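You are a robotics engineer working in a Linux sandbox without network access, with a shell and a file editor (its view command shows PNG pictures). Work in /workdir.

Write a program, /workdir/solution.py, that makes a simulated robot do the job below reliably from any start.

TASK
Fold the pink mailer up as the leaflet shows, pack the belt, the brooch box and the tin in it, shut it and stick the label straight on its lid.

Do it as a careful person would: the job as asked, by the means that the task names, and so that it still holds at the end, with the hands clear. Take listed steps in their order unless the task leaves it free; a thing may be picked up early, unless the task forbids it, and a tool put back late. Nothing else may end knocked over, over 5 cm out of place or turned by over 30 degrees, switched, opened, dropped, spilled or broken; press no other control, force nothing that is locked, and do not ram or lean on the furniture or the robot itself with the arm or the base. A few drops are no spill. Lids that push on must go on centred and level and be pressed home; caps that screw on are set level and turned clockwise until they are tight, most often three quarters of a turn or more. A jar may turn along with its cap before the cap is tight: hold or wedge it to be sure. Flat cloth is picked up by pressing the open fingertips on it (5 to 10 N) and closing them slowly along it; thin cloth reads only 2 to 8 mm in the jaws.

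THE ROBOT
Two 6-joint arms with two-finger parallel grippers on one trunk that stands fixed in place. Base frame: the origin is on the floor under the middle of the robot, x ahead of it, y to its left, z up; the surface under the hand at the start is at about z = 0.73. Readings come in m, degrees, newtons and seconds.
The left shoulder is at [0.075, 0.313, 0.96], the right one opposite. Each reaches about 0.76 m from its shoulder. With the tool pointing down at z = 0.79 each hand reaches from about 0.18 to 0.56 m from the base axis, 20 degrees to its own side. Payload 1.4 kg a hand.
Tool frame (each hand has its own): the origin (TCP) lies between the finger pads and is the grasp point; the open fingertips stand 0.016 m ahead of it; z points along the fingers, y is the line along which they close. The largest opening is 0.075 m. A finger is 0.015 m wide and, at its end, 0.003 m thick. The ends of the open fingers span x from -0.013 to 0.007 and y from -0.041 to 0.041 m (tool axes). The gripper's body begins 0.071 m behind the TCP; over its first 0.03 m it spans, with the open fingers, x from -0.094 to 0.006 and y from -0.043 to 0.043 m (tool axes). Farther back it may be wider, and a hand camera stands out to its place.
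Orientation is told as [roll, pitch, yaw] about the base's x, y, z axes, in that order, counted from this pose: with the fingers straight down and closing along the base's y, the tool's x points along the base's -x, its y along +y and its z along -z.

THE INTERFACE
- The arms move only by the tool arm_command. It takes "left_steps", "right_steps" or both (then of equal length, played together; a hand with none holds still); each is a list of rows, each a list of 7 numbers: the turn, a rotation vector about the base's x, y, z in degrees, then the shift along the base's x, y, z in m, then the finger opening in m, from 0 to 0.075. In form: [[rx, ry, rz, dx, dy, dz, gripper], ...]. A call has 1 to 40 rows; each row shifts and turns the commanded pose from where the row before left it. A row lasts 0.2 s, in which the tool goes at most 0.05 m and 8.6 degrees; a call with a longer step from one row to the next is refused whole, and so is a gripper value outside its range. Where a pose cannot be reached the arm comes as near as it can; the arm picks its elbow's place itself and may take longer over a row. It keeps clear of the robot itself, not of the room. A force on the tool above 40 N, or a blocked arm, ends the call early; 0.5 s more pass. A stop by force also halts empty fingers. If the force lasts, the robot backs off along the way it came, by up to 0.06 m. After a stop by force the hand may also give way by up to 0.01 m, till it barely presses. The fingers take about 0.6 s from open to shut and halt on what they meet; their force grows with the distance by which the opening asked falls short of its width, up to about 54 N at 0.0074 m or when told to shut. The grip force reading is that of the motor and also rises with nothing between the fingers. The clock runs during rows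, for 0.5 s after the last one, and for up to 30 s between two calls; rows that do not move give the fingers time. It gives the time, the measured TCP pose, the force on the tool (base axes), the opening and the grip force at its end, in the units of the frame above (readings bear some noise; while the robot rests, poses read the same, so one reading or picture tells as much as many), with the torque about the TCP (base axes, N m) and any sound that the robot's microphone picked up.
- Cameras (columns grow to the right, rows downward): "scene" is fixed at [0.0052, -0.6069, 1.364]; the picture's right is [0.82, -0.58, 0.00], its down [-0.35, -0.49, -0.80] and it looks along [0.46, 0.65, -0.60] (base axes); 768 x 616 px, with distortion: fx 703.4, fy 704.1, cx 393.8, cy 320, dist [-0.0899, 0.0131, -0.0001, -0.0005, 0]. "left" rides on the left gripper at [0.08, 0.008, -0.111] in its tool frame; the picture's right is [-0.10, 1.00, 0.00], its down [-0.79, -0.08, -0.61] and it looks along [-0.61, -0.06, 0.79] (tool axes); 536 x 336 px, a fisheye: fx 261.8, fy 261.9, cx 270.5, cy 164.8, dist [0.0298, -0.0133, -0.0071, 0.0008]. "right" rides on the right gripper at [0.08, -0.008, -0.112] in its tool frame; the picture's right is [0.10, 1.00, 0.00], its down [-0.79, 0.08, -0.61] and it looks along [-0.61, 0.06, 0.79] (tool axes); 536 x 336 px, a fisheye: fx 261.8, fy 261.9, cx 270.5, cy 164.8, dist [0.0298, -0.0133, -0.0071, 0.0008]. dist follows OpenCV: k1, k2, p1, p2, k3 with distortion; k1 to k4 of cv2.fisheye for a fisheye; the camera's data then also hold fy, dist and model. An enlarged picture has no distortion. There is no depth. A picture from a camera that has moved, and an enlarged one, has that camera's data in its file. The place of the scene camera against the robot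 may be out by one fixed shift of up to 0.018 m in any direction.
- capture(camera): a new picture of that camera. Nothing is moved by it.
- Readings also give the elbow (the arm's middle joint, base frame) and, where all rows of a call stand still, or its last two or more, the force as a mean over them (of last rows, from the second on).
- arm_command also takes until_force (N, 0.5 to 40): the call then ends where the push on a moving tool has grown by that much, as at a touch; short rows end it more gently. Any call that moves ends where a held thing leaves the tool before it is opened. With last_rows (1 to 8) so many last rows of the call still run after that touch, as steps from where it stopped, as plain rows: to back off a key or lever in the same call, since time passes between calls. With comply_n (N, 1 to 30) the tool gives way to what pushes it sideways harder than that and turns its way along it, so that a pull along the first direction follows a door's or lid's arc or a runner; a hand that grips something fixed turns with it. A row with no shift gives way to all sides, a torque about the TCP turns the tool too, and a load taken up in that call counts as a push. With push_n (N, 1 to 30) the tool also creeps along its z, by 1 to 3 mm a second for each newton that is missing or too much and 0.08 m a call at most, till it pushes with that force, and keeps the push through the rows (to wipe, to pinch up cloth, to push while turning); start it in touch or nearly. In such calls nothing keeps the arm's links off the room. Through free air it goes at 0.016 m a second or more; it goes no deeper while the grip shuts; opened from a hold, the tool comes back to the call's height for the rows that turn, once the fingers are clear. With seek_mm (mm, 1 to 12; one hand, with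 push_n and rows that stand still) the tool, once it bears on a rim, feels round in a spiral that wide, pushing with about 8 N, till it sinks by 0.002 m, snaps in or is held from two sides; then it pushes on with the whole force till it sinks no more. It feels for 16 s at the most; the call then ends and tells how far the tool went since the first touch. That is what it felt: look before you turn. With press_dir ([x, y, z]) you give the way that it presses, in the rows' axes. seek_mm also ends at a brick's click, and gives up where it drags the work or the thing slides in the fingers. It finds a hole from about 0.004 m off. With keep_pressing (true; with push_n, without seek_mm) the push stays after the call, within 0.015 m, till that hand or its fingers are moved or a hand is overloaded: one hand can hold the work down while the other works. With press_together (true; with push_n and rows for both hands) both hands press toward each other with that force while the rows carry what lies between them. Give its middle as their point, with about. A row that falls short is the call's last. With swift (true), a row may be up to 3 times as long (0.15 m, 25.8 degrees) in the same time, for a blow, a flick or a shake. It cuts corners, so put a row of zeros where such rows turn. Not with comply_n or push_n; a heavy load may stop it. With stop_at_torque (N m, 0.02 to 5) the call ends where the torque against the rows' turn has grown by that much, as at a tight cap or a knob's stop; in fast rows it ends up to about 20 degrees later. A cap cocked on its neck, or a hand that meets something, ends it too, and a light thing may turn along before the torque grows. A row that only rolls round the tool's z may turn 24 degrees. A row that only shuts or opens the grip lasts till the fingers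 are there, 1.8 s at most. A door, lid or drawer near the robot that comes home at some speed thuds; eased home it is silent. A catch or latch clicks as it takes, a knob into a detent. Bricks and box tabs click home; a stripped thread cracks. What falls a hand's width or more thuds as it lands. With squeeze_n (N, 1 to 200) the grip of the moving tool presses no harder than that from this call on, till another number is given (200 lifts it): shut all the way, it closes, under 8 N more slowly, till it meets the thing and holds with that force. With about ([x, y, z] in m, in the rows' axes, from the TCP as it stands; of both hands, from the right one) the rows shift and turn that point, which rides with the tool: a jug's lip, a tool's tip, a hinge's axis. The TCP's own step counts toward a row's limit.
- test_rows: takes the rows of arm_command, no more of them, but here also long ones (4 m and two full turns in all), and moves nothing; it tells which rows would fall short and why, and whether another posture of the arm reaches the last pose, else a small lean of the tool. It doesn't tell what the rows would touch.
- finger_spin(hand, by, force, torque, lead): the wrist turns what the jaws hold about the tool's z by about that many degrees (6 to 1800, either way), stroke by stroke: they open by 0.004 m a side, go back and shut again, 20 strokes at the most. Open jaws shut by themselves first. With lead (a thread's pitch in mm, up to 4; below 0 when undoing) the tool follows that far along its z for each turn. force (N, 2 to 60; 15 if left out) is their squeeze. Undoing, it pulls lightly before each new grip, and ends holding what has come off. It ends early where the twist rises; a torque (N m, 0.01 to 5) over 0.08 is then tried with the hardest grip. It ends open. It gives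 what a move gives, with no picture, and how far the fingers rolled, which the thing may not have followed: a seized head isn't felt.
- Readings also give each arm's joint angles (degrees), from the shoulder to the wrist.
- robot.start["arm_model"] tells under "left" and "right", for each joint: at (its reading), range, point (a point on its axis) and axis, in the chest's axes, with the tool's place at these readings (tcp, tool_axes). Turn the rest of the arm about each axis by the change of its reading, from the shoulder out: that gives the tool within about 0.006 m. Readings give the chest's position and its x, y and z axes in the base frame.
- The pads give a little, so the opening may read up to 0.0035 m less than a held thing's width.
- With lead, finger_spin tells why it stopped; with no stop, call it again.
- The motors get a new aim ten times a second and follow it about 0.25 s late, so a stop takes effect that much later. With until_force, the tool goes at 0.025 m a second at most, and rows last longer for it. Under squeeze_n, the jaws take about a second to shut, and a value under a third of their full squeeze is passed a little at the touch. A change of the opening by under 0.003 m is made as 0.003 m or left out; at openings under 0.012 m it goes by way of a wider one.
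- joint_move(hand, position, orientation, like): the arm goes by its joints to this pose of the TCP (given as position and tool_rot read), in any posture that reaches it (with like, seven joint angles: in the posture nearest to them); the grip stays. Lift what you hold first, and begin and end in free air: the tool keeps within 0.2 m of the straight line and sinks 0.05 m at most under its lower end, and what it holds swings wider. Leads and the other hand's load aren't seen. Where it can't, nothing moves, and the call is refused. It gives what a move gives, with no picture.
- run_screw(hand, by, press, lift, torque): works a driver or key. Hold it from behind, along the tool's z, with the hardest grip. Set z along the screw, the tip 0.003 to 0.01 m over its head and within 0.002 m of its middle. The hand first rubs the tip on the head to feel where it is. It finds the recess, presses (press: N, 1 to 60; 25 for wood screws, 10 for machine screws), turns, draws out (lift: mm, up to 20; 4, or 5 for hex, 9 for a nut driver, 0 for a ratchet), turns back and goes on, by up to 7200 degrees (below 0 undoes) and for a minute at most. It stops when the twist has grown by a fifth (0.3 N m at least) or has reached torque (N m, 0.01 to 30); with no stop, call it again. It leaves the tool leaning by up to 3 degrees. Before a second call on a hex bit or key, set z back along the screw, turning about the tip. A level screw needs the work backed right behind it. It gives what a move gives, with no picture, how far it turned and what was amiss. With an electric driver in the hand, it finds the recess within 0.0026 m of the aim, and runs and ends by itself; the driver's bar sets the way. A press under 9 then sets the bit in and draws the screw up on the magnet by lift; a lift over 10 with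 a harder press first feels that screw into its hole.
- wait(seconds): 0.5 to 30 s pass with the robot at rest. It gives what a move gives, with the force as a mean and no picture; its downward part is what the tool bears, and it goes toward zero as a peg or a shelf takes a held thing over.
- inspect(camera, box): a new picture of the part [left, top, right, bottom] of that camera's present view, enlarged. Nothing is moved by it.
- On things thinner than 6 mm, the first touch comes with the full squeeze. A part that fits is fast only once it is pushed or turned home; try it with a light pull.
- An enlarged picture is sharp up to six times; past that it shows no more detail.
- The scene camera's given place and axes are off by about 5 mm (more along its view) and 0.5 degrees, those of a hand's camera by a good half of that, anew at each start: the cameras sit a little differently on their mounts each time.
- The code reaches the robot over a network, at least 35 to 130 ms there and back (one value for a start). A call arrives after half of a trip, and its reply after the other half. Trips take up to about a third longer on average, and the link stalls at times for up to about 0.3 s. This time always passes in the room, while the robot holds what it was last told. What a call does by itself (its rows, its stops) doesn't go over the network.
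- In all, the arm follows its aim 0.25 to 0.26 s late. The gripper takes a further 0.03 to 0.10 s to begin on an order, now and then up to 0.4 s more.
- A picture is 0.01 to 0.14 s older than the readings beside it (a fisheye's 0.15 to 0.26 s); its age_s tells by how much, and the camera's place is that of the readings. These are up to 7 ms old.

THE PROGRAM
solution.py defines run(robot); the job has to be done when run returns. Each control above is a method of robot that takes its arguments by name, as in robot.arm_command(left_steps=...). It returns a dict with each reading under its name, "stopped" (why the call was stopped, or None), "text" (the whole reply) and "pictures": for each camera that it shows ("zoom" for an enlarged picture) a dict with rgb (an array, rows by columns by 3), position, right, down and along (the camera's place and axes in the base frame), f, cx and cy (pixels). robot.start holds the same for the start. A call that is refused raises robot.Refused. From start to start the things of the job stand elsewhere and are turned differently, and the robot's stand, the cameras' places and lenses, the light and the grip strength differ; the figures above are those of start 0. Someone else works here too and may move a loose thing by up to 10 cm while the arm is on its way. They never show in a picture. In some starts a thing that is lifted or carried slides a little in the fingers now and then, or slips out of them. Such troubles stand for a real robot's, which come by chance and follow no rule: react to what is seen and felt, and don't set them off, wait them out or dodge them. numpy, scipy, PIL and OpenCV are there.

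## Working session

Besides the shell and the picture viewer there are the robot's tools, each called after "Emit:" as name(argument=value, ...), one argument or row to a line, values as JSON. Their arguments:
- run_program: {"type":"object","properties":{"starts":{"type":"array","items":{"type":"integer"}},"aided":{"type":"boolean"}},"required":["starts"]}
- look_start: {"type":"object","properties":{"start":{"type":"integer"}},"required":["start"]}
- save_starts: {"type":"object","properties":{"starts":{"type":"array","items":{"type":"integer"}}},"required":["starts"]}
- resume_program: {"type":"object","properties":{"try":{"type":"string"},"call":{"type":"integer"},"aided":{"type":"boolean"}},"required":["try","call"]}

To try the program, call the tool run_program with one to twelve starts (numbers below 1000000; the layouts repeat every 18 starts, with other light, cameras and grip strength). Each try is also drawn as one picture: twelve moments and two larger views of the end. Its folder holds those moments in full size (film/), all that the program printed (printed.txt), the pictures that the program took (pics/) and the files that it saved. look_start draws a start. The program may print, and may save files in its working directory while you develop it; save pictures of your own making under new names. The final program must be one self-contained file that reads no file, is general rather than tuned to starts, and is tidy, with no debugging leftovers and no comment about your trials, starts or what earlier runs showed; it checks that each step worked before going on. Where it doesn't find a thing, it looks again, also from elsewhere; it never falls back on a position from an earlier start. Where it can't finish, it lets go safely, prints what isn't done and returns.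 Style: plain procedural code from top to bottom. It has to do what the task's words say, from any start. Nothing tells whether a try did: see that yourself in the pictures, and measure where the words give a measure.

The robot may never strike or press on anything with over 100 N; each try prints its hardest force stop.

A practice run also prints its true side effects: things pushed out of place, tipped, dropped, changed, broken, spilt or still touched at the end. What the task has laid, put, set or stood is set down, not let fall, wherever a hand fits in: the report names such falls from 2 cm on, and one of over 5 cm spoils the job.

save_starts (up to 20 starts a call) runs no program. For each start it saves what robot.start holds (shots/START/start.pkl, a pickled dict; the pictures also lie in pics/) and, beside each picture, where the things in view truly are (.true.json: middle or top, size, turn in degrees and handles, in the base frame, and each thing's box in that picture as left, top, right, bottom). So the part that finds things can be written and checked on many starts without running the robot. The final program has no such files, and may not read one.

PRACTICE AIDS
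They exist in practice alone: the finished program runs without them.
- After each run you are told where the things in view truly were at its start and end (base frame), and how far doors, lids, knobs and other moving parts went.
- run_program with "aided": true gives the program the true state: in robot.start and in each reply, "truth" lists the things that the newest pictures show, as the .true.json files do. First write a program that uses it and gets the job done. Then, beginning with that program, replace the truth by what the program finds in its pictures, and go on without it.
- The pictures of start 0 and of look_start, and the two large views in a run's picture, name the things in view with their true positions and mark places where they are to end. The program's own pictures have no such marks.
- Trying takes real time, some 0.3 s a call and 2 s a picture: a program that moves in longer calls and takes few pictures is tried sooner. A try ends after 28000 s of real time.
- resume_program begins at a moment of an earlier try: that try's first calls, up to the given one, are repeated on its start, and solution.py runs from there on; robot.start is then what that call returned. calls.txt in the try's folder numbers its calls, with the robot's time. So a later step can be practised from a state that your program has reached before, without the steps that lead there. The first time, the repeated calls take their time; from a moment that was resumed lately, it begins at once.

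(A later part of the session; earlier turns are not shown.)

```bash
cd /workdir; cat src/10_geometry.py src/20_motion.py
```

```text
"""Fold a roll-end mailer, pack three things in it, shut it and label it.

Lengths are in millimetres and angles in degrees, except where the robot is spoken to.
The mailer's own frame has its origin on the table under the middle of its base,
X to the right, Y toward the lid and Z up.
"""
import re

import cv2
import numpy as np
from scipy.optimize import least_squares
from scipy.spatial import ConvexHull
from scipy.spatial.transform import Rotation

HANDS = ("left", "right")
X_AXIS, Y_AXIS, UP = np.eye(3)
STATE = {}


class Failed(Exception):
    """A step did not work and cannot be mended."""


# ---------------------------------------------------------------- small geometry

def sin(a):
    return np.sin(np.radians(a))


def cos(a):
    return np.cos(np.radians(a))


def vec(*v):
    return np.array(v, float)


def unit(v):
    v = np.asarray(v, float)
    return v / np.linalg.norm(v, axis=-1, keepdims=True)


def dot(a, b):
    return (a * b).sum(-1, keepdims=True)


def cross(a, b):
    return a[..., [1, 2, 0]] * b[..., [2, 0, 1]] - a[..., [2, 0, 1]] * b[..., [1, 2, 0]]


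def angle_of(x, y):
    return np.degrees(np.arctan2(y, x))


def skew(v):
    return vec([0, -v[2], v[1]], [v[2], 0, -v[0]], [-v[1], v[0], 0])


def turn(rotvec):
    """Rotation matrix of a rotation vector."""
    angle = np.linalg.norm(rotvec)
    if angle < 1e-9:
        return np.eye(3)
    k = skew(np.asarray(rotvec, float) / angle)
    return np.eye(3) + sin(angle) * k + (1 - cos(angle)) * k @ k


def rotvec(R):
    return np.degrees(Rotation.from_matrix(R).as_rotvec())


def axes(z, x):
    """Tool axes with the fingers along z and the camera's side as near to x as can be."""
    z = unit(z)
    x = unit(x - z * dot(z, x))
    return np.stack([x, cross(z, x), z], -1)


def wrap(angle, period=360):
    return (angle + period / 2) % period - period / 2


# ---------------------------------------------------------------- the arms' kinematics
# A pose is that of the middle of the fingertips, which stand TIP ahead of the robot's TCP.
# These functions take one pose or an array of them.

TIP = 16.0
SIDE = {"left": -1, "right": 1}
SHOULDER = {"left": vec(60, 300, 960), "right": vec(60, -300, 960)}
UPPER_ARM, FOREARM, WRIST, HAND, ROLL_OFFSET, ELBOW_BEND = 264.0, 252.3, 74.0, 182.1, 44.5, 13.75
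JOINT_LOW = vec(-148, -88, ELBOW_BEND, -88, 2, -118)
JOINT_HIGH = vec(173, 118, 175, 88, 178, 118)
STIFFNESS = vec(80, 80, 80, 10, 10, 10) * np.pi / 180      # N m a degree
TOOL_DOWN = np.diag([-1.0, 1.0, -1.0])


def forward(hand, q):
    """Fingertip position, tool axes, joint axes and joint points at the joint angles q."""
    s = SIDE[hand]
    q = np.split(q, 6, -1)
    out = cos(s * q[0]) * (1, 0, 0) + sin(s * q[0]) * (0, 1, 0)
    across = cross(UP, out)
    a1 = 90 - q[1]
    a2 = a1 - q[2] + ELBOW_BEND
    a3 = a2 - q[3] - ELBOW_BEND
    shoulder = SHOULDER[hand] + 20 * out
    elbow = shoulder + UPPER_ARM * (cos(a1) * out + sin(a1) * UP)
    wrist = elbow + FOREARM * (cos(a2) * out + sin(a2) * UP)
    link = cos(a3) * out + sin(a3) * UP
    centre = wrist + WRIST * link
    k = cross(link, across)
    z = cos(s * (90 - q[4])) * link + sin(s * (90 - q[4])) * across
    x = -cos(s * q[5]) * k - sin(s * q[5]) * cross(z, k)
    return (centre + HAND * z + ROLL_OFFSET * x, np.stack([x, cross(z, x), z], -1),
            np.stack([s * UP + 0 * z, across, across, across, -s * k, s * z], -2),
            np.stack([SHOULDER[hand] + 0 * z, shoulder, elbow, wrist, centre, centre], -2))


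def inverse(hand, p, R):
    """Joint angles for a pose, and how far they keep from their limits (below 0: out of reach)."""
    s = SIDE[hand]
    x, z = R[..., 0], R[..., 2]
    centre = p - HAND * z - ROLL_OFFSET * x - SHOULDER[hand]
    out = unit(centre * (1, 1, 0))
    across = cross(UP, out)
    link = unit(z - across * dot(z, across))
    wrist = centre - WRIST * link
    r, h = dot(wrist, out) - 20, wrist[..., 2:]
    span = np.hypot(r, h)
    bend = np.arccos(np.clip((UPPER_ARM ** 2 + span ** 2 - FOREARM ** 2) / (2 * UPPER_ARM * span), -1, 1))
    a1 = angle_of(r, h) + np.degrees(bend)
    a2 = angle_of(r - UPPER_ARM * cos(a1), h - UPPER_ARM * sin(a1))
    a3 = angle_of(dot(link, out), link[..., 2:])
    k = cross(link, across)
    q = np.concatenate([s * angle_of(out[..., :1], out[..., 1:2]), 90 - a1, a1 - a2 + ELBOW_BEND,
                        wrap(a2 - a3 - ELBOW_BEND), 90 - s * angle_of(dot(z, link), dot(z, across)),
                        s * angle_of(-dot(x, k), -dot(x, cross(z, k)))], -1)
    return q, np.concatenate([q - JOINT_LOW, JOINT_HIGH - q, UPPER_ARM + FOREARM - span], -1).min(-1)


def jacobian(hand, q, point=None):
    """Shift (mm) and turn (degrees) of a point on the tool for a degree of each joint."""
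    p, _, joint_axes, points = forward(hand, q)
    levers = (p if point is None else point)[..., None, :] - points
    return np.concatenate([np.radians(cross(joint_axes, levers)), joint_axes], -1).swapaxes(-1, -2)


def gravity_torque(hand, q):
    """Rough torque (N m) that the arm's own weight puts on each joint."""
    _, R, joint_axes, points = forward(hand, q)
    centres = (points + np.roll(points, -1, -2)) / 2
    centres[..., 5, :] = points[..., 5, :] + R @ vec(10, 0, 70)
    borne = np.triu(np.ones((6, 6))) * 9.81 * vec(0, 1.2, 1.0, 0.45, 0.35, 0.7)
    levers = borne @ centres - borne.sum(1)[:, None] * points
    return dot(cross(levers, -UP), joint_axes)[..., 0] / 1000


# ---------------------------------------------------------------- moving the arms
# Paths are planned for the true fingertips. The commands differ from them by the calibrated
# errors of the joints, by what the soft joints need to push with a given force, and by their friction.

ARM = {}
# Rows: the joints' offsets, their sag for each N m, and the shift and turn of the camera on its mount.
USUAL_ERRORS = np.array([[0] * 6, [0, 0.06, 0.07, 0.45, 0.4, 0], [0] * 6], float)
ERROR_SPREAD = np.array([[2] * 6, [0, 0.03, 0.05, 0.2, 0.2, 0], [3, 3, 3, 0.3, 0.3, 0.3]])
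FLEX = vec(0.06, 0.06, 0.07, 0.45, 0.4, 0.4)             # degrees a N m by which the links give, unseen by the motors
FRICTION = vec(0.2, 0.45, 0.4, 0.35, 0.25, 0.25)       # degrees by which a joint trails its command
MOST_LAG = vec(7.5, 7.5, 7.5, 11, 11, 11, 112)           # by how much a command may lead each joint, and the fingertips


def start_arms(robot):
    STATE.update({"robot": robot, "reply": robot.start, "heard": "", "at work on": (), "drags": 0})
    for hand in HANDS:
        ARM[hand] = dict(zip(("offset", "sag", "mount"), USUAL_ERRORS), way_out=[])
        (p, R), (eye, camera_axes) = read_pose(hand), given_pose(robot.start["pictures"][hand])
        ARM[hand]["camera"] = (R.T @ (eye - p), R.T @ camera_axes)
        restart_arm(hand, 1000 * robot.start[hand + "_finger_gap"])


def pose(p, R, gap=0.0, force=(0, 0, 0), finger=0):
    """A waypoint. With finger +1 or -1, p is the end of that finger's pad instead of the middle."""
    return dict(p=np.asarray(p, float) - finger * gap / 2 * R[..., 1], R=R, gap=float(gap),
                force=np.asarray(force, float), torque=np.zeros(3), finger=finger)


def contact(way):
    return way["p"] + np.asarray(way["finger"] * way["gap"] / 2)[..., None] * way["R"][..., 1]


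def read_pose(hand):
    reply = STATE["reply"]
    R = Rotation.from_euler("xyz", reply[hand + "_tool_rot"], degrees=True).as_matrix() @ TOOL_DOWN
    return 1000 * vec(*reply[hand + "_position"]) + TIP * R[:, 2], R


def given_pose(picture):
    """The place and axes of a camera as its picture tells them."""
    u, _, v = np.linalg.svd(np.array([picture["right"], picture["down"], picture["along"]]).T)
    return 1000 * np.array(picture["position"]), u @ v


def read_joints(hand):
    return inverse(hand, *read_pose(hand))[0]


def joint_error(hand, q, load=0.0):
    """By how much the joints truly stand off their readings, while they push with these torques."""
    return ARM[hand]["offset"] + ARM[hand]["sag"] * gravity_torque(hand, q) - FLEX * load


def true_pose(hand):
    q = read_joints(hand)
    return forward(hand, q + joint_error(hand, q, ARM[hand]["load"]))[:2]


def read_gap(hand):
    return 1000 * STATE["reply"][hand + "_finger_gap"]


def restart_arm(hand, gap, load=0.0):
    """After a stop the arm is commanded to about where it reads, or read while it still bore a load."""
    q = read_joints(hand)
    ARM[hand].update(command=forward(hand, q + FLEX * load)[:2], q=q, drift=np.zeros(6), trim=np.zeros(6), load=0.0, exact=False)
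    ARM[hand]["aim"] = pose(*true_pose(hand), min(gap, 75))


def between(a, b, t):
    w = {k: a[k] + t * (b[k] - a[k]) for k in ("p", "gap", "force", "torque", "finger")}
    return {**b, **w, "R": turn(t * rotvec(b["R"] @ a["R"].T)) @ a["R"]}


def push_torque(hand, q, way):
    """The joints' torques for a waypoint's force; less if the arm would lag so far as to count as blocked."""
    wrench = np.concatenate([np.degrees(way["force"]) / 1000, way["torque"]], -1)
    slopes = jacobian(hand, q, contact(way))
    torque = (wrench[..., None] * slopes).sum(-2)
    lag = torque / STIFFNESS
    lag = np.concatenate([lag, np.linalg.norm(slopes[..., :3, :] @ lag[..., None], axis=-2)], -1)
    return torque / np.maximum(1, np.abs(lag / MOST_LAG).max(-1, keepdims=True))


def as_commanded(hand, way):
    """The pose that the robot is told for a waypoint, which is the one that its own guard looks at."""
    q = inverse(hand, way["p"], way["R"])[0]
    torque = push_torque(hand, q, way)
    p, R = forward(hand, q - joint_error(hand, q, torque) + torque / STIFFNESS)[:2]
    return {**way, "p": p, "R": R}


def row_to(hand, way):
    """The row of arm_command that takes a hand to a waypoint close by."""
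    arm = ARM[hand]
    q, margin = inverse(hand, way["p"], way["R"])
    if margin < 0:
        raise Failed(f"a place is out of the {hand} arm's reach")
    torque = push_torque(hand, q, way)
    q = q - joint_error(hand, q, torque)
    arm["drift"] = np.clip(arm["drift"] + (q - arm["q"]) / 0.25, -1, 1)
    arm["trim"] = arm["trim"] * np.exp(-np.abs(q - arm["q"]) / 3)
    p, R = forward(hand, q + torque / STIFFNESS + FRICTION * arm["drift"] + arm["trim"])[:2]
    p0, R0 = arm["command"]
    shift = (p - TIP * R[:, 2]) - (p0 - TIP * R0[:, 2])
    arm.update(command=(p, R), aim=way, q=q, load=torque)
    return [*rotvec(R @ R0.T), *(shift / 1000), float(np.clip(way.get("shut", way["gap"]), 0, 75)) / 1000]


def play(ways, **options):
    """Play as many waypoints, a row each, as fit in one call. Gives how many were passed, and any reason to stop."""
    before = {hand: dict(ARM[hand]) for hand in ways[0]}
    steps, numbers = {hand + "_steps": [] for hand in before}, []
    try:
        for number, way in enumerate(ways):
            if len(numbers) > 35:
                break
            rows = [row_to(hand, way[hand]) for hand in before]
            count = int(max(max(np.linalg.norm(r[:3]) / 8.4, np.linalg.norm(r[3:6]) / 0.048) for r in rows)) + 1
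            numbers += [number] * count
            for step, r in zip(steps.values(), rows):
                step += [[float(v) / count for v in r[:6]] + [r[6]]] * count
        verdict = STATE["robot"].test_rows(**steps)["text"]
        if "fall short" in verdict:
            raise Failed("the arms cannot make a move: " + verdict)
    except Failed:
        ARM.update(before)
        raise
    STATE["reply"] = STATE["robot"].arm_command(**steps, **options)
    STATE["heard"] += STATE["reply"].get("heard") or ""
    stop = STATE["reply"]["stopped"]
    row = re.search(r"row (\d+)", stop or "")
    return numbers[int(row[1]) - 1] if row else numbers[-1] + 1, stop


def spaced(paths, speed, spin, push):
    """The hands' waypoints for each row, at so many mm, degrees and newtons a row."""
    paths = {hand: [ARM[hand]["aim"]] + (path if isinstance(path, list) else [path]) for hand, path in paths.items()}
    longest = max(map(len, paths.values()))
    paths = {hand: path + path[-1:] * (longest - len(path)) for hand, path in paths.items()}
    ways = []
    for i in range(1, longest):
        count = max(max(np.linalg.norm(path[i]["p"] - path[i - 1]["p"]) / speed,
                        np.linalg.norm(rotvec(path[i]["R"] @ path[i - 1]["R"].T)) / spin,
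                        np.linalg.norm(path[i]["force"] - path[i - 1]["force"]) / push,
                        abs(path[i]["gap"] - path[i - 1]["gap"]) / 25) for path in paths.values())
        count = max(1, int(np.ceil(count - 1e-6)))
        ways += [{hand: between(path[i - 1], path[i], (k + 1) / count) for hand, path in paths.items()}
                 for k in range(count)]
    return ways


def move(paths, speed=20.0, spin=6.0, push=4.0, rest=1, patience=2, **options):
    """Lead one hand or both through waypoints. A stop slackens both arms; they go on gently, so many times."""
    ways = spaced(paths, speed, spin, push)
    ways += ways[-1:] * rest
    while ways:
        passed, stop = play(ways, **options)
        ways = ways[passed:]
        if stop:
            note("STOP", stop[:70])  #dev
            aims = {hand: ARM[hand]["aim"] for hand in HANDS}
            for hand, aim in aims.items():
                restart_arm(hand, aim["gap"], ARM[hand]["load"] * (hand not in stop))
                ARM[hand]["aim"]["shut"] = aim.get("shut", aim["gap"])
            patience -= 1
            if patience < 0:
                raise Failed("an arm was stopped: " + stop)
            ways = [{**aims, **way} for way in ways]
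            ways = spaced(ways[0] if ways else aims, 3, 2, 1.5) + ways[1:]


def jump(hand, way):
    """Go by the joints to a pose in free air; this also tells the robot the exact command."""
    q = inverse(hand, way["p"], way["R"])[0]
    q = q - joint_error(hand, q)
    p, R = forward(hand, q)[:2]
    STATE["reply"] = STATE["robot"].joint_move(
        hand=hand, position=[float(v) for v in (p - TIP * R[:, 2]) / 1000],
        orientation=[float(v) for v in Rotation.from_matrix(R @ TOOL_DOWN).as_euler("xyz", degrees=True)],
        like=[float(v) for v in np.insert(q, 2, 0)])
    ARM[hand].update(command=(p, R), aim=dict(way, gap=ARM[hand]["aim"]["gap"]), q=q, drift=np.zeros(6), trim=np.zeros(6),
                     exact=True)


def settle(hand, tolerance=1.0):
    """In free air, nudge the joints until the fingertips are where they are meant to be."""
    for _ in range(4):
        arm = ARM[hand]
        lag = arm["q"] - read_joints(hand)
        slope = jacobian(hand, arm["q"])[:3]
        if np.linalg.norm(slope @ lag) < tolerance:
            break
        large = np.linalg.norm(slope * lag, axis=0) > tolerance / 2
        arm["trim"] = arm["trim"] + np.where(large & (lag * arm["drift"] > 0), lag, 0)
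        arm["drift"] = np.where(large, np.sign(lag), arm["drift"])
        move({hand: arm["aim"]}, rest=0)
    note("settle", hand, _, jacobian(hand, arm["q"])[:3] @ (arm["q"] - read_joints(hand)))  #dev
```

```bash
cd /workdir; cat src/60_moves.py src/70_place.py
```

```text
# ---------------------------------------------------------------- ways of handling the card
# A hand that is at work has a way out, by which it leaves when it is done or when something goes wrong.

def tool(z, x):
    """Tool axes from directions in the mailer's frame."""
    return axes(along_mailer(*z), along_mailer(*x))


def slanted(tilt, heading, roll=0.0):
    """Tool axes that point down and, by the tilt, along a heading in the mailer's frame (0 is X, 90 is Y)."""
    out = vec(cos(heading), sin(heading), 0)
    R = tool(sin(tilt) * out - cos(tilt) * UP, -out)
    return turn(roll * R[:, 2]) @ R


def overhang(R, thickness=3.0):
    """How far the lowest corner of a fingertip lies under the middle of its end."""
    return 4.0 * abs(R[2, 0]) + thickness * abs(R[2, 1])


def shifted(way, shift=(0, 0, 0), **changes):
    return {**way, "p": way["p"] + shift, **changes}


def slack(way, rise=0.0):
    return shifted(way, rise * UP, force=np.zeros(3), torque=np.zeros(3))


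def carried(way, place, yaw):
    """A waypoint as it is when the mailer has gone to another place."""
    T = turn((yaw - MAILER["yaw"]) * UP)
    return {**way, "p": place + (way["p"] - MAILER["place"]) @ T.T, "R": T @ way["R"], "force": way["force"] @ T.T}


def pause(seconds):
    STATE["reply"] = STATE["robot"].wait(seconds=seconds)


def enter(hand, path, bulk=0.0):
    """Go to the beginning of a path, which is also the way out."""
    travel(hand, path[0], rest=0, bulk=bulk)
    ARM[hand]["way_out"] = path[::-1]


def release(hand, way_out=None):
    """Ease off, open as far as on the way in, and leave."""
    way, out = ARM[hand]["aim"], way_out or ARM[hand]["way_out"]
    ARM[hand]["way_out"] = []
    if out:
        out = out[np.argmin([np.linalg.norm(w["p"] - way["p"]) for w in out]):]
        out = [pose(w["p"], w["R"], w["gap"]) for w in out]
        opened = pose(way["p"], way["R"], out[0]["gap"])
        if opened["gap"] > way.get("shut", way["gap"]) + 3:
            move({hand: slack(way)}, push=3, rest=0)
            out = [opened, opened] + out
        move({hand: out}, speed=11, rest=0, squeeze_n=200)


def withdraw():
    """Both hands let go, the one that holds the mailer down last, and go home."""
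    order = sorted(HANDS, key=lambda hand: ARM[hand].get("holding", False))
    for hand in order:
        release(hand)
        ARM[hand]["holding"] = False
    STATE["at work on"] = ()
    for hand in order[::-1]:
        go_home(hand)


def go_home(hand):
    way = ARM[hand]["aim"]
    if np.linalg.norm(way["p"] - home(hand)["p"]) > 15:
        travel(hand, home(hand), rest=0)
    if not ARM[hand]["exact"]:
        jump(hand, home(hand))


def land(hand, way):
    """From above a place, come down gently and then press as the waypoint says."""
    move({hand: slack(way, 5)}, speed=8, rest=0)
    move({hand: [slack(way, -1.5), shifted(way, force=-4 * UP)]}, speed=1.5, push=1, rest=0)
    move({hand: way}, push=3)


def press_on(hand, way, force):
    enter(hand, [slack(way, 25), slack(way, 8), slack(way)])
    land(hand, shifted(way, force=-force * UP))
    show(hand, "press")  #dev


def hold(hand, spots, beside, folds, force=18.0, gaps=(60, 40, 0)):
    """Press the mailer down at one of some spots, out of the way of the other hand and of the coming folds."""
    best, least = None, np.inf
    for rank, gap in enumerate(gaps):
        level = (np.abs(JAW_LINE[:, 2]) < 0.02) | (gap == 0)
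        for spot in spots:
            k = knot((*spot, CARD)[:3], -UP, [{}, *folds], -force * UP, gap, only=level & (POINTING[:, 2] < -0.55))
            stances, cost, _ = knot_costs(hand, k, beside)
            way = knot_pose(k, stances)
            cost = cost + crowding(hand, slack(way, 25), k["shapes"][:1], beside[:1]) + 60 * rank
            cost = cost + 0.01 * np.degrees(np.arccos(-POINTING[stances, 2])) ** 2
            if len(cost) and cost.min() < least:
                best, least = knot_pose(k, stances[cost.argmin()]), cost.min()
    note("hold", hand, least)  #dev
    if best is None:
        raise Failed(f"there is no room for the {hand} hand to hold the mailer")
    press_on(hand, best, force)
    ARM[hand]["holding"] = True


def pinch(hand, path):
    """Go in along a path and shut the fingers on the faces of a panel."""
    enter(hand, path)
    settle(hand)
    move({hand: path[1:]}, speed=10)
    settle(hand)
    move({hand: shifted(path[-1], gap=CARD, shut=0)}, rest=3, squeeze_n=200)
    show(hand, f"pinched {read_gap(hand):.1f}")  #dev
    if not 1 < read_gap(hand) < 5:
        raise Failed(f"the {hand} hand did not get hold of the card")
    ARM[hand]["holding"] = True


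def bear(hand, force, point=None):
    """Bear down on what a hand has pinched, as if at another point if one is given."""
    way = ARM[hand]["aim"]
    lever = np.zeros(3) if point is None else point - way["p"]
    move({hand: shifted(way, force=-force * UP, torque=cross(lever, -force * UP) / 1000)}, push=2.5, rest=0)


def softness(hand, direction):
    """Millimetres by which the fingertips give to a newton."""
    slopes = direction @ jacobian(hand, ARM[hand]["q"])[:3]
    return float((np.degrees(slopes) / 1000 / STIFFNESS) @ slopes)


def follow(hand, path, hinge, axis, most=3.0):
    """Push a flap round its crease, as hard as it takes to keep up with the waypoints. A pinching hand bears the push."""
    holder, extra, moved = other(hand), 0.0, np.zeros(3)
    grip, (p0, R0) = ARM[holder]["aim"], true_pose(holder)
    for aim in path:
        lag, aimed = 0.0, cross(axis, contact(aim) - hinge)
        for _ in range(3):
            way = shifted(aim, moved, force=turn(-lag / 2 * axis) @ (aim["force"] + extra * unit(aimed)))
            if "shut" in grip:
                back = -0.8 * way["force"] * (1, 1, 0)
                brace = dict(grip, force=grip["force"] + back, torque=cross(way["p"] - grip["p"], back) / 1000)
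                move({hand: way, holder: brace}, speed=8, push=2, rest=0)
                p, R = true_pose(holder)
                moved = p + R @ R0.T @ (hinge - p0) - hinge
            else:
                move({hand: way}, speed=6, push=2, rest=0)
            p, R = true_pose(hand)
            got = cross(axis, contact(dict(way, p=p, R=R)) - hinge - moved)
            lag = angle_of(got @ aimed, cross(got, aimed) @ axis)
            note(f"lag {lag:.0f} r {np.linalg.norm(got):.0f} extra {extra:.1f} moved {moved.round()}", tstr())  #dev
            behind = np.radians(lag) * np.linalg.norm(aimed)
            last, extra = extra, float(np.clip(extra + 0.7 * behind / softness(hand, unit(aimed)), -0.7, most))
            if lag < 10 or last == most:
                break
        if lag > 45:
            raise Failed(f"a flap does not give way to the {hand} hand")


def fold_flap(hand, name, spot, top, forces, reach=42):
    """Fold a flap over with the shut fingers, while the other hand holds the mailer. The spot is on its crease."""
    start, hinge, frame = fold(name), on_panel(name, *spot), panel_axes(name, {name: 0})
    out, face = PANELS[name]["out"] @ frame, frame[2]

    def at(angle, r=reach, away=0.0, share=1.0, rise=0.0):
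        push = -sin(angle) * out + cos(angle) * face
        point = hinge + r * (cos(angle) * out + sin(angle) * face) - (CARD / 2 + away) * push + rise * UP
        force = share * (np.interp(angle, (55, 90), forces) if start < 20 else forces[1])
        return knot(point, push, {name: angle}, force * push, only=POINTING @ push > -0.5, panel=name)

    angles = np.linspace(start, top, int((top - start) / 15) + 2)[1:]
    path = plan(hand, [at(start, reach + 26, 14, 0, 20), at(start, away=12, share=0), at(start, share=0),
                       *(at(angle) for angle in angles)])
    grip = ARM[other(hand)]["aim"]
    enter(hand, path)
    move({hand: path[1]}, speed=10)
    settle(hand)
    move({hand: path[2]}, speed=6, rest=0)
    follow(hand, path[3:], on_mailer(*hinge), along_mailer(*cross(out, face)))
    pause(2)
    closeup(); show(hand, name)  #dev
    rest = MAILER["folds"][name] = 0.6 * (top - 9)
    back = [slack(way) for way, angle in zip(path[2:], (start, *angles)) if angle > rest - 28][::-1]
    away = least_crowded(hand, ([shifted(back[-1], a * along_mailer(*out) + b * UP)] for a, b in ((35, 15), (20, 25), (8, 25))))[1]
    move({hand: back + (away or []), other(hand): grip}, speed=12, rest=0)
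    ARM[hand]["way_out"] = []


# ---------------------------------------------------------------- bringing the mailer to where the hands have room

BEST_PLACE, BEST_YAW = vec(360, -15), -90.0
BASE_CORNERS = [(-70, -56, 0), (70, -56, 0)]


def outline_points():
    return np.vstack([PANELS[name]["cuts"][::3, :2] @ R[:, :2].T + t for name, (R, t) in folded().items()])


def can_slide(outline, place, yaw):
    """Whether the mailer can go straight to a place without brushing anything."""
    places = [(MAILER["place"] + t * (place - MAILER["place"]), MAILER["yaw"] + t * (yaw - MAILER["yaw"])) for t in np.linspace(0, 1, 9)]
    rooms = box_gaps(np.array([p + outline @ turn(a * UP).T for p, a in places]), ROOM.values()).min(1)
    return rooms.min() > min(rooms[0] - 2, 10) and rooms[-1] > min(rooms[0] - 1, 14)


def work(hand, paths, holds=(), shapes=(), tolls=0.0):
    """A hand, the paths that it may choose from, and the poses in which the other hand could hold the mailer meanwhile.

    Paths that come close to the card in one of some shapes cost a toll.
    """
    paths = list(paths)
    ways = stacked([stacked(path if len(path) < 5 else path[1:3] + path[4::3] + path[-1:]) for path in paths])
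    tolls = tolls + np.zeros(len(paths))
    for frames in shapes:
        tolls += (np.maximum(CARD_ROOM - card_gaps(arm_balls(hand, ways), frames), 0) ** 2).sum(2).max(1)
    order = np.argsort(tolls, kind="stable")
    return dict(hand=hand, paths=[paths[i] for i in order], ways=some(ways, order), holds=holds and stacked(holds), tolls=tolls[order])


def presses(hand, spot, force):
    return [pose(on_mailer(*(*spot, CARD)[:3]), slanted(tilt, 90 + SIDE[hand] * heading, roll), 0, -force * UP)
            for tilt in (12, 34) for heading in (30, 80, 130, 180) for roll in (-60, 0, 60, 180)]


def some(ways, which):
    return {key: value[which] for key, value in ways.items()}


def choose(job, place, yaw, limit=np.inf):
    """How short of room the hands would be at a work if the mailer lay at a place, and by which path."""
    hand, ways, best = job["hand"], carried(job["ways"], place, yaw), (limit, None)
    reached = np.flatnonzero(inverse(hand, ways["p"], ways["R"])[1].min(1) > 3)
    for first in range(0, len(reached), 12):
        batch = reached[first:first + 12]
        for cost, i in zip(crowding(hand, some(ways, batch), [], []).max(1) + job["tolls"][batch], batch):
            if job["holds"] and cost < best[0] - 10:
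                cost += crowding(other(hand), carried(job["holds"], place, yaw), [], [some(ways, (i, k)) for k in (0, -3, -1)]).min()
            if cost < best[0] - 10:
                best = (cost, job["paths"][i])
            if best[0] < 15 + job["tolls"][i]:
                return best
    return best


def best_path(job):
    cost, path = choose(job, MAILER["place"], MAILER["yaw"])
    note("room", job["hand"], cost)  #dev
    if path is None:
        raise Failed(f"there is no room for the {job['hand']} hand to work")
    return path


def find_place(options, supported=BASE_CORNERS, toll=0.0):
    """(place, yaw, number of the option) with the most room for one of some lists of works. A move costs a toll."""
    outline, here = in_mailer(outline_points()), vec(*MAILER["place"][:2], MAILER["yaw"])
    spots = np.stack(np.meshgrid(np.arange(270, 481, 8), np.arange(-210, 151, 15), np.arange(-130, -49, 8)), -1).reshape(-1, 3)
    spots = np.vstack([here, spots])
    costs = (((spots - (*BEST_PLACE, BEST_YAW)) / (10, 25, 4)) ** 2).sum(1) + 0.05 * np.linalg.norm(spots - here, axis=1)
    costs[1:] += toll + 200 * STATE["drags"]
    least, best = 1500.0 + 200 * STATE["drags"], None
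    for i in np.argsort(costs):
        if costs[i] >= least:
            break
        place, yaw = vec(*spots[i, :2], MAILER["place"][2]), float(spots[i, 2])
        if (place + supported @ turn(yaw * UP).T)[:, 0].min() > STATE["table edge"] + 6 * (i > 0) and can_slide(outline, place, yaw):
            for number, works in enumerate(options):
                cost = costs[i] + 30 * number
                for job in works:
                    cost += choose(job, place, yaw, least - cost + 1)[0] if cost < least else 0
                if cost < least:
                    least, best = cost, (place, yaw, number)
    if best is None:
        raise Failed("there is no place where the hands have room")
    note("place", least, *best)  #dev
    return best


def is_here(place, yaw):
    return np.linalg.norm(place - MAILER["place"]) < 1 and abs(yaw - MAILER["yaw"]) < 1


def slide(hand, place, yaw):
    """Move the mailer by a wall that the hand has pinched."""
    way = slack(ARM[hand]["aim"])
    goal = carried(way, place, yaw)
    move({hand: [way, slack(way, 2), slack(goal, 2), goal]}, speed=10, spin=3)
    ARM[hand]["way_out"] = [carried(w, place, yaw) for w in ARM[hand]["way_out"]]
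    MAILER.update(place=place, yaw=yaw)


def front_pinches(hand, place, yaw, angle=90.0):
    """Paths onto the front wall from the hand's own side, each with its pose at the place where the mailer is to go."""
    s, lean = SIDE[hand], turn((angle - 90) * along_mailer(-1, 0, 0))
    for tilt in (38, 30, 22, 46):
        for x in (38, 30):
            way = pose(on_mailer(s * x, -54 - 34.5 * cos(angle), 36 * sin(angle)), lean @ slanted(tilt, 90 + 90 * s), 32)
            yield [shifted(way, 45 * UP), way, carried(shifted(way, force=-10 * UP), place, yaw)]


def front_holds(hands=HANDS):
    return [work(hand, front_pinches(hand, MAILER["place"], MAILER["yaw"], 78)) for hand in hands]


def hands_for_front():
    """The hands that have room to take the front wall where it now is."""
    return [job["hand"] for job in front_holds(HANDS[::-1]) if choose(job, MAILER["place"], MAILER["yaw"], 900)[1]]


def hold_front(hands, place, yaw):
    """Pinch the front wall with the first of the hands that has room, set it upright and slide the mailer to a place."""
    plans = [(*least_crowded(hand, front_pinches(hand, place, yaw, fold("front wall")), [], []), hand) for hand in hands]
    _, path, hand = min(plans, key=lambda plan: plan[0])
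    note("room", hand, _)  #dev
    if path is None:
        raise Failed("there is no room to take hold of the front wall")
    go_home(other(hand))
    pinch(hand, path[:2])
    way, upright = ARM[hand]["aim"], turn((fold("front wall") - 90) * along_mailer(1, 0, 0))
    crease = on_mailer(0, -54, CARD / 2)
    move({hand: dict(way, p=crease + upright @ (way["p"] - crease), R=upright @ way["R"])}, spin=3, rest=0)
    MAILER["folds"]["front wall"] = 90.0
    slide(hand, place, yaw)
    return hand


def drag(place, yaw, spreads=(170, 135, 195, 105), height=CARD):
    """Press the shut fingers of both hands on the card, far apart, and move the mailer."""
    force = 6.0
    choices = {hand: [way for x in spreads for way in presses(hand, (SIDE[hand] * x, 0, height), force)] for hand in HANDS}

    def costs(hand, beside):
        ways = stacked(choices[hand])
        return (crowding(hand, ways, [folded()], beside) + np.linspace(0, 30, len(choices[hand]))
                + crowding(hand, carried(ways, place, yaw), [], [carried(way, place, yaw) for way in beside]))

    alone = costs("left", [])
    lefts = np.argsort(alone)[:12]
    pairs = np.array([alone[i] + costs("right", [choices["left"][i]]) for i in lefts])
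    note("room both", pairs.min())  #dev
    if np.isinf(pairs.min()):
        raise Failed("there is no room to move the mailer")
    i, k = np.unravel_index(pairs.argmin(), pairs.shape)
    ways, paths = {"left": choices["left"][lefts[i]], "right": choices["right"][k]}, {}
    STATE["drags"] += 1
    for hand, way in ways.items():
        press_on(hand, way, force)
        goal = carried(way, place, yaw)
        rub = force * (0.7 * unit(goal["p"] - way["p"] + 1e-6) - UP)
        paths[hand] = [dict(way, force=rub), dict(goal, force=rub)]
    move(paths, speed=6, spin=2, push=2)
    closeup(); show("left", "dragged"); show("right", "dragged")  #dev
    ends = {hand: slack(dict(path[-1], p=vec(*true_pose(hand)[0][:2], path[-1]["p"][2]))) for hand, path in paths.items()}
    move({hand: [dict(end, force=-force * UP), end, slack(end, 25)] for hand, end in ends.items()}, push=2, speed=8, rest=0)
    for hand in HANDS:
        ARM[hand]["way_out"] = []
    MAILER.update(place=place, yaw=yaw)
```

```bash
cd /workdir; cat src/75_fold.py
```

```text
# ---------------------------------------------------------------- the front and back walls

def pry_path(x, side):
    """One finger stands on the base, the other on the table just outside the wall's rim; they shut, and the hand rocks."""
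    rim, outward = on_mailer(x, -114.7, 0), along_mailer(0, -1, 0)
    R = axes(-cos(2.3) * UP - sin(2.3) * outward, side * cross(outward, UP))
    heel = -int(np.sign(outward @ R[:, 1]))

    def at(lift=0.0, gap=75.0, down=0.0, lean=0.0, share=1.0, angle=0.0, **more):
        way = pose(rim - 71 * outward + (CARD + lift) * UP, turn(angle * cross(outward, UP)) @ R, gap,
                   -down * UP - lean * outward, heel)
        return dict(way, finger=heel * share, **more)

    return [at(25), at(5), at(down=16, share=0.3), at(0, 71, 16, 4, 0.3, shut=55),
            *(at(0, 71 - a / 12, 18 + a / 4, 4, 1, a, shut=55) for a in np.arange(0, 25, 4.0))]


def pry(hand, path):
    """Bend a flat panel up far enough for a finger to get under it."""
    enter(hand, path)
    move({hand: path[1]}, speed=8)
    settle(hand)
    land(hand, path[2])
    move({hand: path[3]}, speed=2, rest=4, squeeze_n=12)
    move({hand: path[4:]}, spin=3)
    snap(hand); show(hand, f"pried {read_gap(hand):.1f}")  #dev
    way = shifted(path[-1], shut=75)
    ARM[hand]["way_out"] = []
    move({hand: [way, way, slack(way), slack(way, 8), shifted(path[0], 18 * UP)]}, speed=8, push=6, squeeze_n=200)


def front_pries():
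    return [pry_path(x, side) for x in (35, -35) for side in (1, -1)]


def front_sweep(x, tilt, swing, side, start):
    """A finger's pad takes the front wall by its rim and carries it over."""
    R = slanted(tilt, 90 + swing, 90 * side)
    finger = int(np.sign(R[:, 1] @ along_mailer(0, -1, 0)))

    def at(angle, away=0.0, inward=0.0, onward=0.0):
        out, ahead = along_mailer(0, -cos(angle), sin(angle)), along_mailer(0, sin(angle), cos(angle))
        rim = on_mailer(x, -54, CARD / 2) + 60.7 * out - CARD / 2 * ahead
        beyond = along_mailer(0, sin(tilt), -cos(tilt)) if angle < 90 - tilt else -out
        depth = min(np.interp(angle, (9, 45), (9.5, 16)), ((rim - MAILER["place"])[2] - 2) / cos(tilt))
        return pose(rim + depth * beyond + along_mailer(0, -away, 0),
                    slanted(tilt + np.interp(angle, (90, 140), (0, 14)), 90 + swing, 90 * side),
                    np.interp(angle, (60, 100), (75, 30)), onward * ahead - inward * out, finger)

    bite = np.interp(start, (20, 45), (5, 0))
    return [shifted(at(start, 12), 25 * UP), at(start, 12), at(start, 1), at(start, 0, bite),
            *(at(a, 0, np.interp(a, (20, 45), (4, 0)), 2.5) for a in (*np.arange(start + 6, 143, 8), 148))]


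def front_sweeps(hand, start):
    s = SIDE[hand]
    return (front_sweep(s * x, tilt, s * swing, side, start) for tilt in (25, 20, 16) for x in (25, -25, 50, -50)
            for swing in (0, 15) for side in (1, -1))


def raise_front_wall():
    """One hand pries the wall up and then carries it over, while the other one holds the base."""
    start, hands = float(fold("front wall")), HANDS[::-1]
    options = [[work(hand, front_pries())] * (start < 5)
               + [work(hand, front_sweeps(hand, max(start, 9)), presses(other(hand), (0, 30), 18))] for hand in hands]
    supported, toll = ([(-35, -127, 0), (35, -127, 0)], 150) if start < 5 else (BASE_CORNERS, 900)
    place, yaw, number = find_place(options, supported, toll)
    hand = hands[number]
    if not is_here(place, yaw):
        drag(place, yaw)
    elif start < 5:
        pry(hand, roomiest(hand, front_pries()))
        MAILER["folds"]["front wall"] = 9.0
    else:
        sweep_front_wall(hand, best_path(options[number][-1]))


def sweep_front_wall(hand, path):
    x = in_mailer(path[0]["p"])[0]
    enter(hand, path)
    hold(other(hand), [(x, 30), (0.5 * x, 30), (-0.3 * x, 30)], path[::3] + path[-1:], [{"front wall": a} for a in (90, 120, 142)], 18, (0,))
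    move({hand: path[1]}, speed=5)
    settle(hand)
    move({hand: path[2:4]}, speed=3, push=2)
    snap(hand); show(hand, "touch", path[0]["finger"])  #dev
    follow(hand, path[4:], on_mailer(0, -54, CARD / 2), along_mailer(-1, 0, 0), 4)
    pause(5)
    closeup(); show(hand, "swept", path[0]["finger"])  #dev
    back = [way for way in path[::-1] if in_mailer(contact(way))[1] > -75]
    release(hand, back + [shifted(back[-1], 45 * UP)])
    MAILER["folds"]["front wall"] = 82.0


def back_sweep(s, pitches, swings, last_reach, start):
    """The shut fingers slide flat under the lid's far end and carry the lid, and with it the back wall, over."""
    def at(angle, x, force=0.7):
        r = np.interp(angle, (0, 30, 120, 138), (186, 188, 178, last_reach))
        pitch, swing = (np.interp(angle, (50, 130), values) for values in (pitches, swings))
        return pose(on_mailer(s * x, 54 + r * cos(angle), max(6, r * sin(angle))),
                    tool((-s * cos(pitch) * cos(swing), cos(pitch) * sin(swing), -sin(pitch)), -Y_AXIS),
                    0, force * along_mailer(0, -sin(angle), cos(angle)))

    begin = max(0, start - 14)
    angles = [a for a in (*range(10, 131, 10), 138) if a > begin]
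    return [shifted(at(begin, 95, 0), 30 * UP if start < 20 else along_mailer(50 * s, 0, 0)), at(begin, 95, 0), at(begin, 56, 0),
            *(at(a, np.interp(a, (0, 30), (57, 45))) for a in angles), at(142, 45, 2), at(146, 45, 3)]


def back_sweeps(hand, start):
    return (back_sweep(SIDE[hand], (pitch, last[0]), (swing, last[1]), reach, start) for reach in (85, 105)
            for pitch in (24, 28, 32) for swing in (15, 25, 35, 45) for last in ((55, 0), (50, 15), (65, 15)))


def back_work(hand, start):
    return work(hand, back_sweeps(hand, start), presses(other(hand), (-160 * SIDE[hand], 0), 16))


def tip_up(hand, angle, path):
    """The other hand, which has pinched a wall, tips the mailer up on this hand's side while this one goes along a path."""
    s, holder = SIDE[hand], other(hand)
    grip, tip, pivot = slack(ARM[holder]["aim"]), turn(angle * along_mailer(0, -s, 0)), on_mailer(-s * 88, 0, 0)
    move({holder: [grip, dict(grip, p=pivot + tip @ (grip["p"] - pivot), R=tip @ grip["R"])]}, spin=2.5)
    closeup(); show(holder, "rocked")  #dev
    move({hand: path}, speed=8, rest=0)


def raise_back_wall():
    """One hand tips the blank by its front wall; the other one gets under the lid and carries the back wall over by it."""
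    start = fold("back wall") + 0.6 * fold("lid")
    flat = bool(start < 15)
    options = [front_holds([other(hand)]) * flat + [back_work(hand, start)] for hand in HANDS]
    place, yaw, number = find_place(options, BASE_CORNERS, 20 if flat else 900)
    hand = HANDS[number]
    if flat or not is_here(place, yaw):
        able = hands_for_front()
        if not able:
            return drag(place, yaw)
        if hold_front([other(hand)] if other(hand) in able else able, place, yaw) == hand or not flat:
            return
    sweep_back_wall(hand, best_path(back_work(hand, start)), start < 30)


def sweep_back_wall(hand, path, unbroken):
    """The lid's weight and the crease's spring are too much for a hold on a side flap, until the crease has been broken."""
    holder, s = other(hand), SIDE[other(hand)]
    angles = np.array([angle_of(*(in_mailer(way["p"])[1:] - (54, 0))) for way in path])
    enter(hand, path)
    if unbroken:
        first, grip = [way for way, angle in zip(path, angles) if angle < 95], ARM[holder]["aim"]
        move({hand: path[1]}, speed=6)
        settle(hand)
        if ARM[holder]["way_out"]:
            tip_up(hand, 10, path[2])
            move({holder: grip}, spin=2)
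            release(holder)
        hold(holder, [(0, -10), (30 * s, -10)], first[::3] + first[-1:], [{"back wall": a, "lid": 6} for a in (70, 86)], 16)
        move({hand: path[2]}, speed=4, rest=0)
        move({hand: first[3:]}, speed=10)
        closeup(); show(hand, "first")  #dev
        move({hand: [slack(way) for way in first[:4:-1]]}, speed=12)
        release(holder)
        MAILER["folds"]["back wall"] = 45.0
    rest = path[6:] if unbroken else path[1:]
    hold(holder, [(s * x, y) for x, y in ((170, 0), (150, 0), (160, -15), (185, -10))], rest[::3] + rest[-1:],
         [{"back wall": a} for a in (70, 90, 110, 125, 140, 150)], 16, (60, 45))
    move({hand: rest}, speed=10)
    pause(5)
    closeup(); show(hand, "swept")  #dev
    back = [way for way, angle in zip(path[2:], angles[2:]) if angle > 62][::-1]
    release(hand, back + [shifted(back[-1], along_mailer(-70 * s, 0, 20))])
    MAILER["folds"].update({"back wall": 80.0, "lid": 0.0})


# ---------------------------------------------------------------- the ears and the sides

def ear_approaches(hand):
    """Roughly how a hand comes to its ears."""
    s = SIDE[hand]
    for tilt in (45, 34):
        back, front = slanted(tilt, 90 + 120 * s, 105 * s), slanted(34, 90 + 60 * s, 120 * s)
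        yield [pose(on_mailer(s * x, y, z), R) for x, y, z, R in ((151, 76, 28, back), (125, 74, 10, back), (125, -72, 12, front))]


def roll_works(hand):
    """Rolling a side and locking it, beside the other hand that holds the mailer."""
    holding = on_back_ear(91, CARD, force=-10 * UP) if hand == "left" else astride("left", 16, 10)
    return [work(hand, [[astride(hand, 18)] * 3], [holding]), work(hand, roll_paths(hand))]


def ear_is_in(name):
    return fold(name) > 78


def ears(hand):
    return [f"{hand} {end} ear" for end in ("front", "back")]


def ears_are_in(hand):
    return all(map(ear_is_in, ears(hand)))


def fold_ears(hand):
    """A hand folds the ears on its own side, while the other one holds the front wall."""
    works = front_holds() + [work(hand, ear_approaches(hand))] + (roll_works(hand) if hand == "left" else [])
    if hold_front(HANDS if hands_for_front() == [hand] else [other(hand)], *find_place([works])[:2]) == hand:
        return
    bear(other(hand), 10)
    look("back wall")
    for name, y in zip(ears(hand), (-64, 64)):
        if not ear_is_in(name):
            fold_flap(hand, name, (85 * SIDE[hand], y), 160, (1.6, 1.0), 40)


def on_back_ear(wall, gap, **more):
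    point = vec(84, 54, CARD / 2) + 28 * vec(0, cos(wall), sin(wall)) + 21 * vec(0, -sin(wall), cos(wall))
    return dict(pose(on_mailer(*point), slanted(wall - 46, 90), gap), **more)


def hold_back_ear():
    """The right hand pinches its back ear and holds the back wall upright by it, so that no ear props up a wall's top."""
    def way_in(way):
        return [shifted(way, 45 * UP - 20 * way["R"][:, 2]), way]

    start = fold("back wall")
    pinch("right", way_in(on_back_ear(start, 34)))
    move({"right": [on_back_ear(angle, CARD, shut=0) for angle in np.linspace(start, 91, 4)]}, spin=3, rest=0)
    ARM["right"]["way_out"] = way_in(on_back_ear(91, 30))[::-1]
    bear("right", 10)
    MAILER["folds"]["back wall"] = 91.0


def side_panels(hand):
    return [f"{hand} {part}" for part in ("outer wall", "wall top", "inner wall")]


def side_is_locked(hand):
    outer, top, inner = map(fold, side_panels(hand))
    return outer > 82 and outer + top + inner > 255


def astride(hand, z, force=0.0, x=84.5, gap=10.0, **more):
    """The fingers on both faces of a side wall, and the palm's edge over its top. An open hand leans away from the other."""
    R = turn(along_mailer(0, SIDE[hand] * (gap - 10) / 6, 0)) @ slanted(48, 90)
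    return dict(pose(on_mailer(SIDE[hand] * x, 32, z), R, gap, -force * UP), **more)


def roll_path(hand, forward_tilt, inward_tilt):
    """The outer finger lifts the side flap; the inner one rolls its end over and down."""
    s = SIDE[hand]
    crease = vec(88 * s, 0, CARD / 2)

    def ray(angle):
        return vec(s * cos(angle), 0, sin(angle))

    def way(point, push, angle, force, gap=0.0):
        R = (turn(np.interp(angle, (20, 135, 195, 240), (inward_tilt, 23, 20, 3)) * along_mailer(0, s, 0))
             @ slanted(np.interp(angle, (90, 220), (forward_tilt, 48)), 90))
        point = point - push * (CARD / 2 + np.abs(along_mailer(*push) @ R) @ (4.5, 1.5, 0))
        return pose(on_mailer(*point), R, gap, force * along_mailer(*push), s)

    def lift(angle, r, force=0.8):
        return way(crease + r * ray(angle), ray(angle + 90), angle, force)

    def roll(bend):
        point = crease + 61.5 * UP + 7 * ray(90 + bend / 2) + 38 * ray(90 + bend) + np.interp(bend, (0, 120), (0, 28)) * Y_AXIS
        gap = (94 + np.interp(bend, (90, 140), (12, 0)) - s * point[0]) * np.interp(bend, (15, 60), (0, 1))
        return way(point, ray(180 + bend), 90 + bend, 1.5, min(gap, 75))

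    return [shifted(lift(14, 158, 0), 15 * UP), lift(14, 148, 0), lift(14, 116, 0),
            *(lift(a, np.interp(a, (20, 90), (116, 107))) for a in (22, 32, 43, 54, 66, 78, 90)),
            *(roll(bend) for bend in range(15, 136, 15)), astride(hand, 22, 0, 79, 28)]


def roll_paths(hand):
    return (roll_path(hand, a, b) for a in (35, 25, 45, 15) for b in (30, 20, 40))


def roll_side(hand):
    """The holding hand tips the mailer so that a finger gets under the side flap, which is then rolled over the ears."""
    holder = other(hand)
    path = roomiest(hand, roll_paths(hand), [folded(without=side_panels(hand))])
    grip = ARM[holder]["aim"]
    enter(hand, path)
    tip_up(hand, 13, path[1:3])
    move({holder: [slack(grip), grip], hand: path[3]}, spin=2)
    move({hand: path[4:16]}, speed=7, rest=0)
    STATE["heard"] = ""
    ARM[hand]["way_out"] = [astride(hand, z, 0, 80, 30) for z in (10, 20, 45, 80)]
    move({hand: path[16:]}, speed=5, squeeze_n=6)
    closeup(); show(hand, f"rolled {read_gap(hand):.1f}", SIDE[hand])  #dev


def lock_side(hand):
    """Squeeze the double wall shut, low down, and press on its top till the tabs click into their slots."""
    for _ in range(4):
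        for weight in (0, 3, 6, 9):
            move({hand: astride(hand, 16, weight, 79, 28)}, speed=4)
            if in_mailer(true_pose(hand)[0])[2] < 18.5:
                break
        move({hand: astride(hand, 17, weight, shut=0)}, speed=3, rest=4, squeeze_n=200)
        show(hand, f"squeezed {weight} {read_gap(hand):.1f} {STATE['heard']}")  #dev
        for force in (weight, 12, 20) if read_gap(hand) < 11 else ():
            if "click" not in STATE["heard"]:
                move({hand: astride(hand, 11 if force > 9 else 17, force, shut=0)}, speed=3, push=3, rest=3, squeeze_n=9)
                show(hand, f"lock {force} {read_gap(hand):.1f} {STATE['heard']}")  #dev
        move({hand: [astride(hand, 16, 0, 83, 18), astride(hand, 11, 20, 83, 18)]}, speed=3, rest=2, squeeze_n=200)
        closeup(); show(hand, f"pressed {STATE['heard']}")  #dev
        move({hand: astride(hand, 16, 0, 83, 18)}, speed=3, rest=0)
        if "click" in STATE["heard"]:
            MAILER["folds"].update(dict.fromkeys(side_panels(hand) + ["front wall", "back wall"], 90.0))
            return
    raise Failed(f"the {hand} side's tabs did not click")


def fold_left_side():
    if not ears_are_in("left"):
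        return fold_ears("left")
    hold_back_ear()
    look(*ears("left"))
    roll_side("left")
    lock_side("left")


def hold_left_side():
    way = astride("left", 16, gap=30)
    enter("left", [shifted(way, 64 * UP), way])
    settle("left")
    move({"left": way}, speed=10)
    move({"left": astride("left", 16, shut=0)}, rest=3, squeeze_n=200)
    if not 6 < read_gap("left") < 13:
        raise Failed("the left hand did not get hold of its side wall")
    ARM["left"]["holding"] = True


def fold_right_side():
    hold_left_side()
    slide("left", *find_place([roll_works("right")])[:2])
    bear("left", 10)
    look()
    roll_side("right")
    lock_side("right")
    release("right")
    go_home("right")
    slide("left", *find_place([closing_works()], toll=20)[:2])
```

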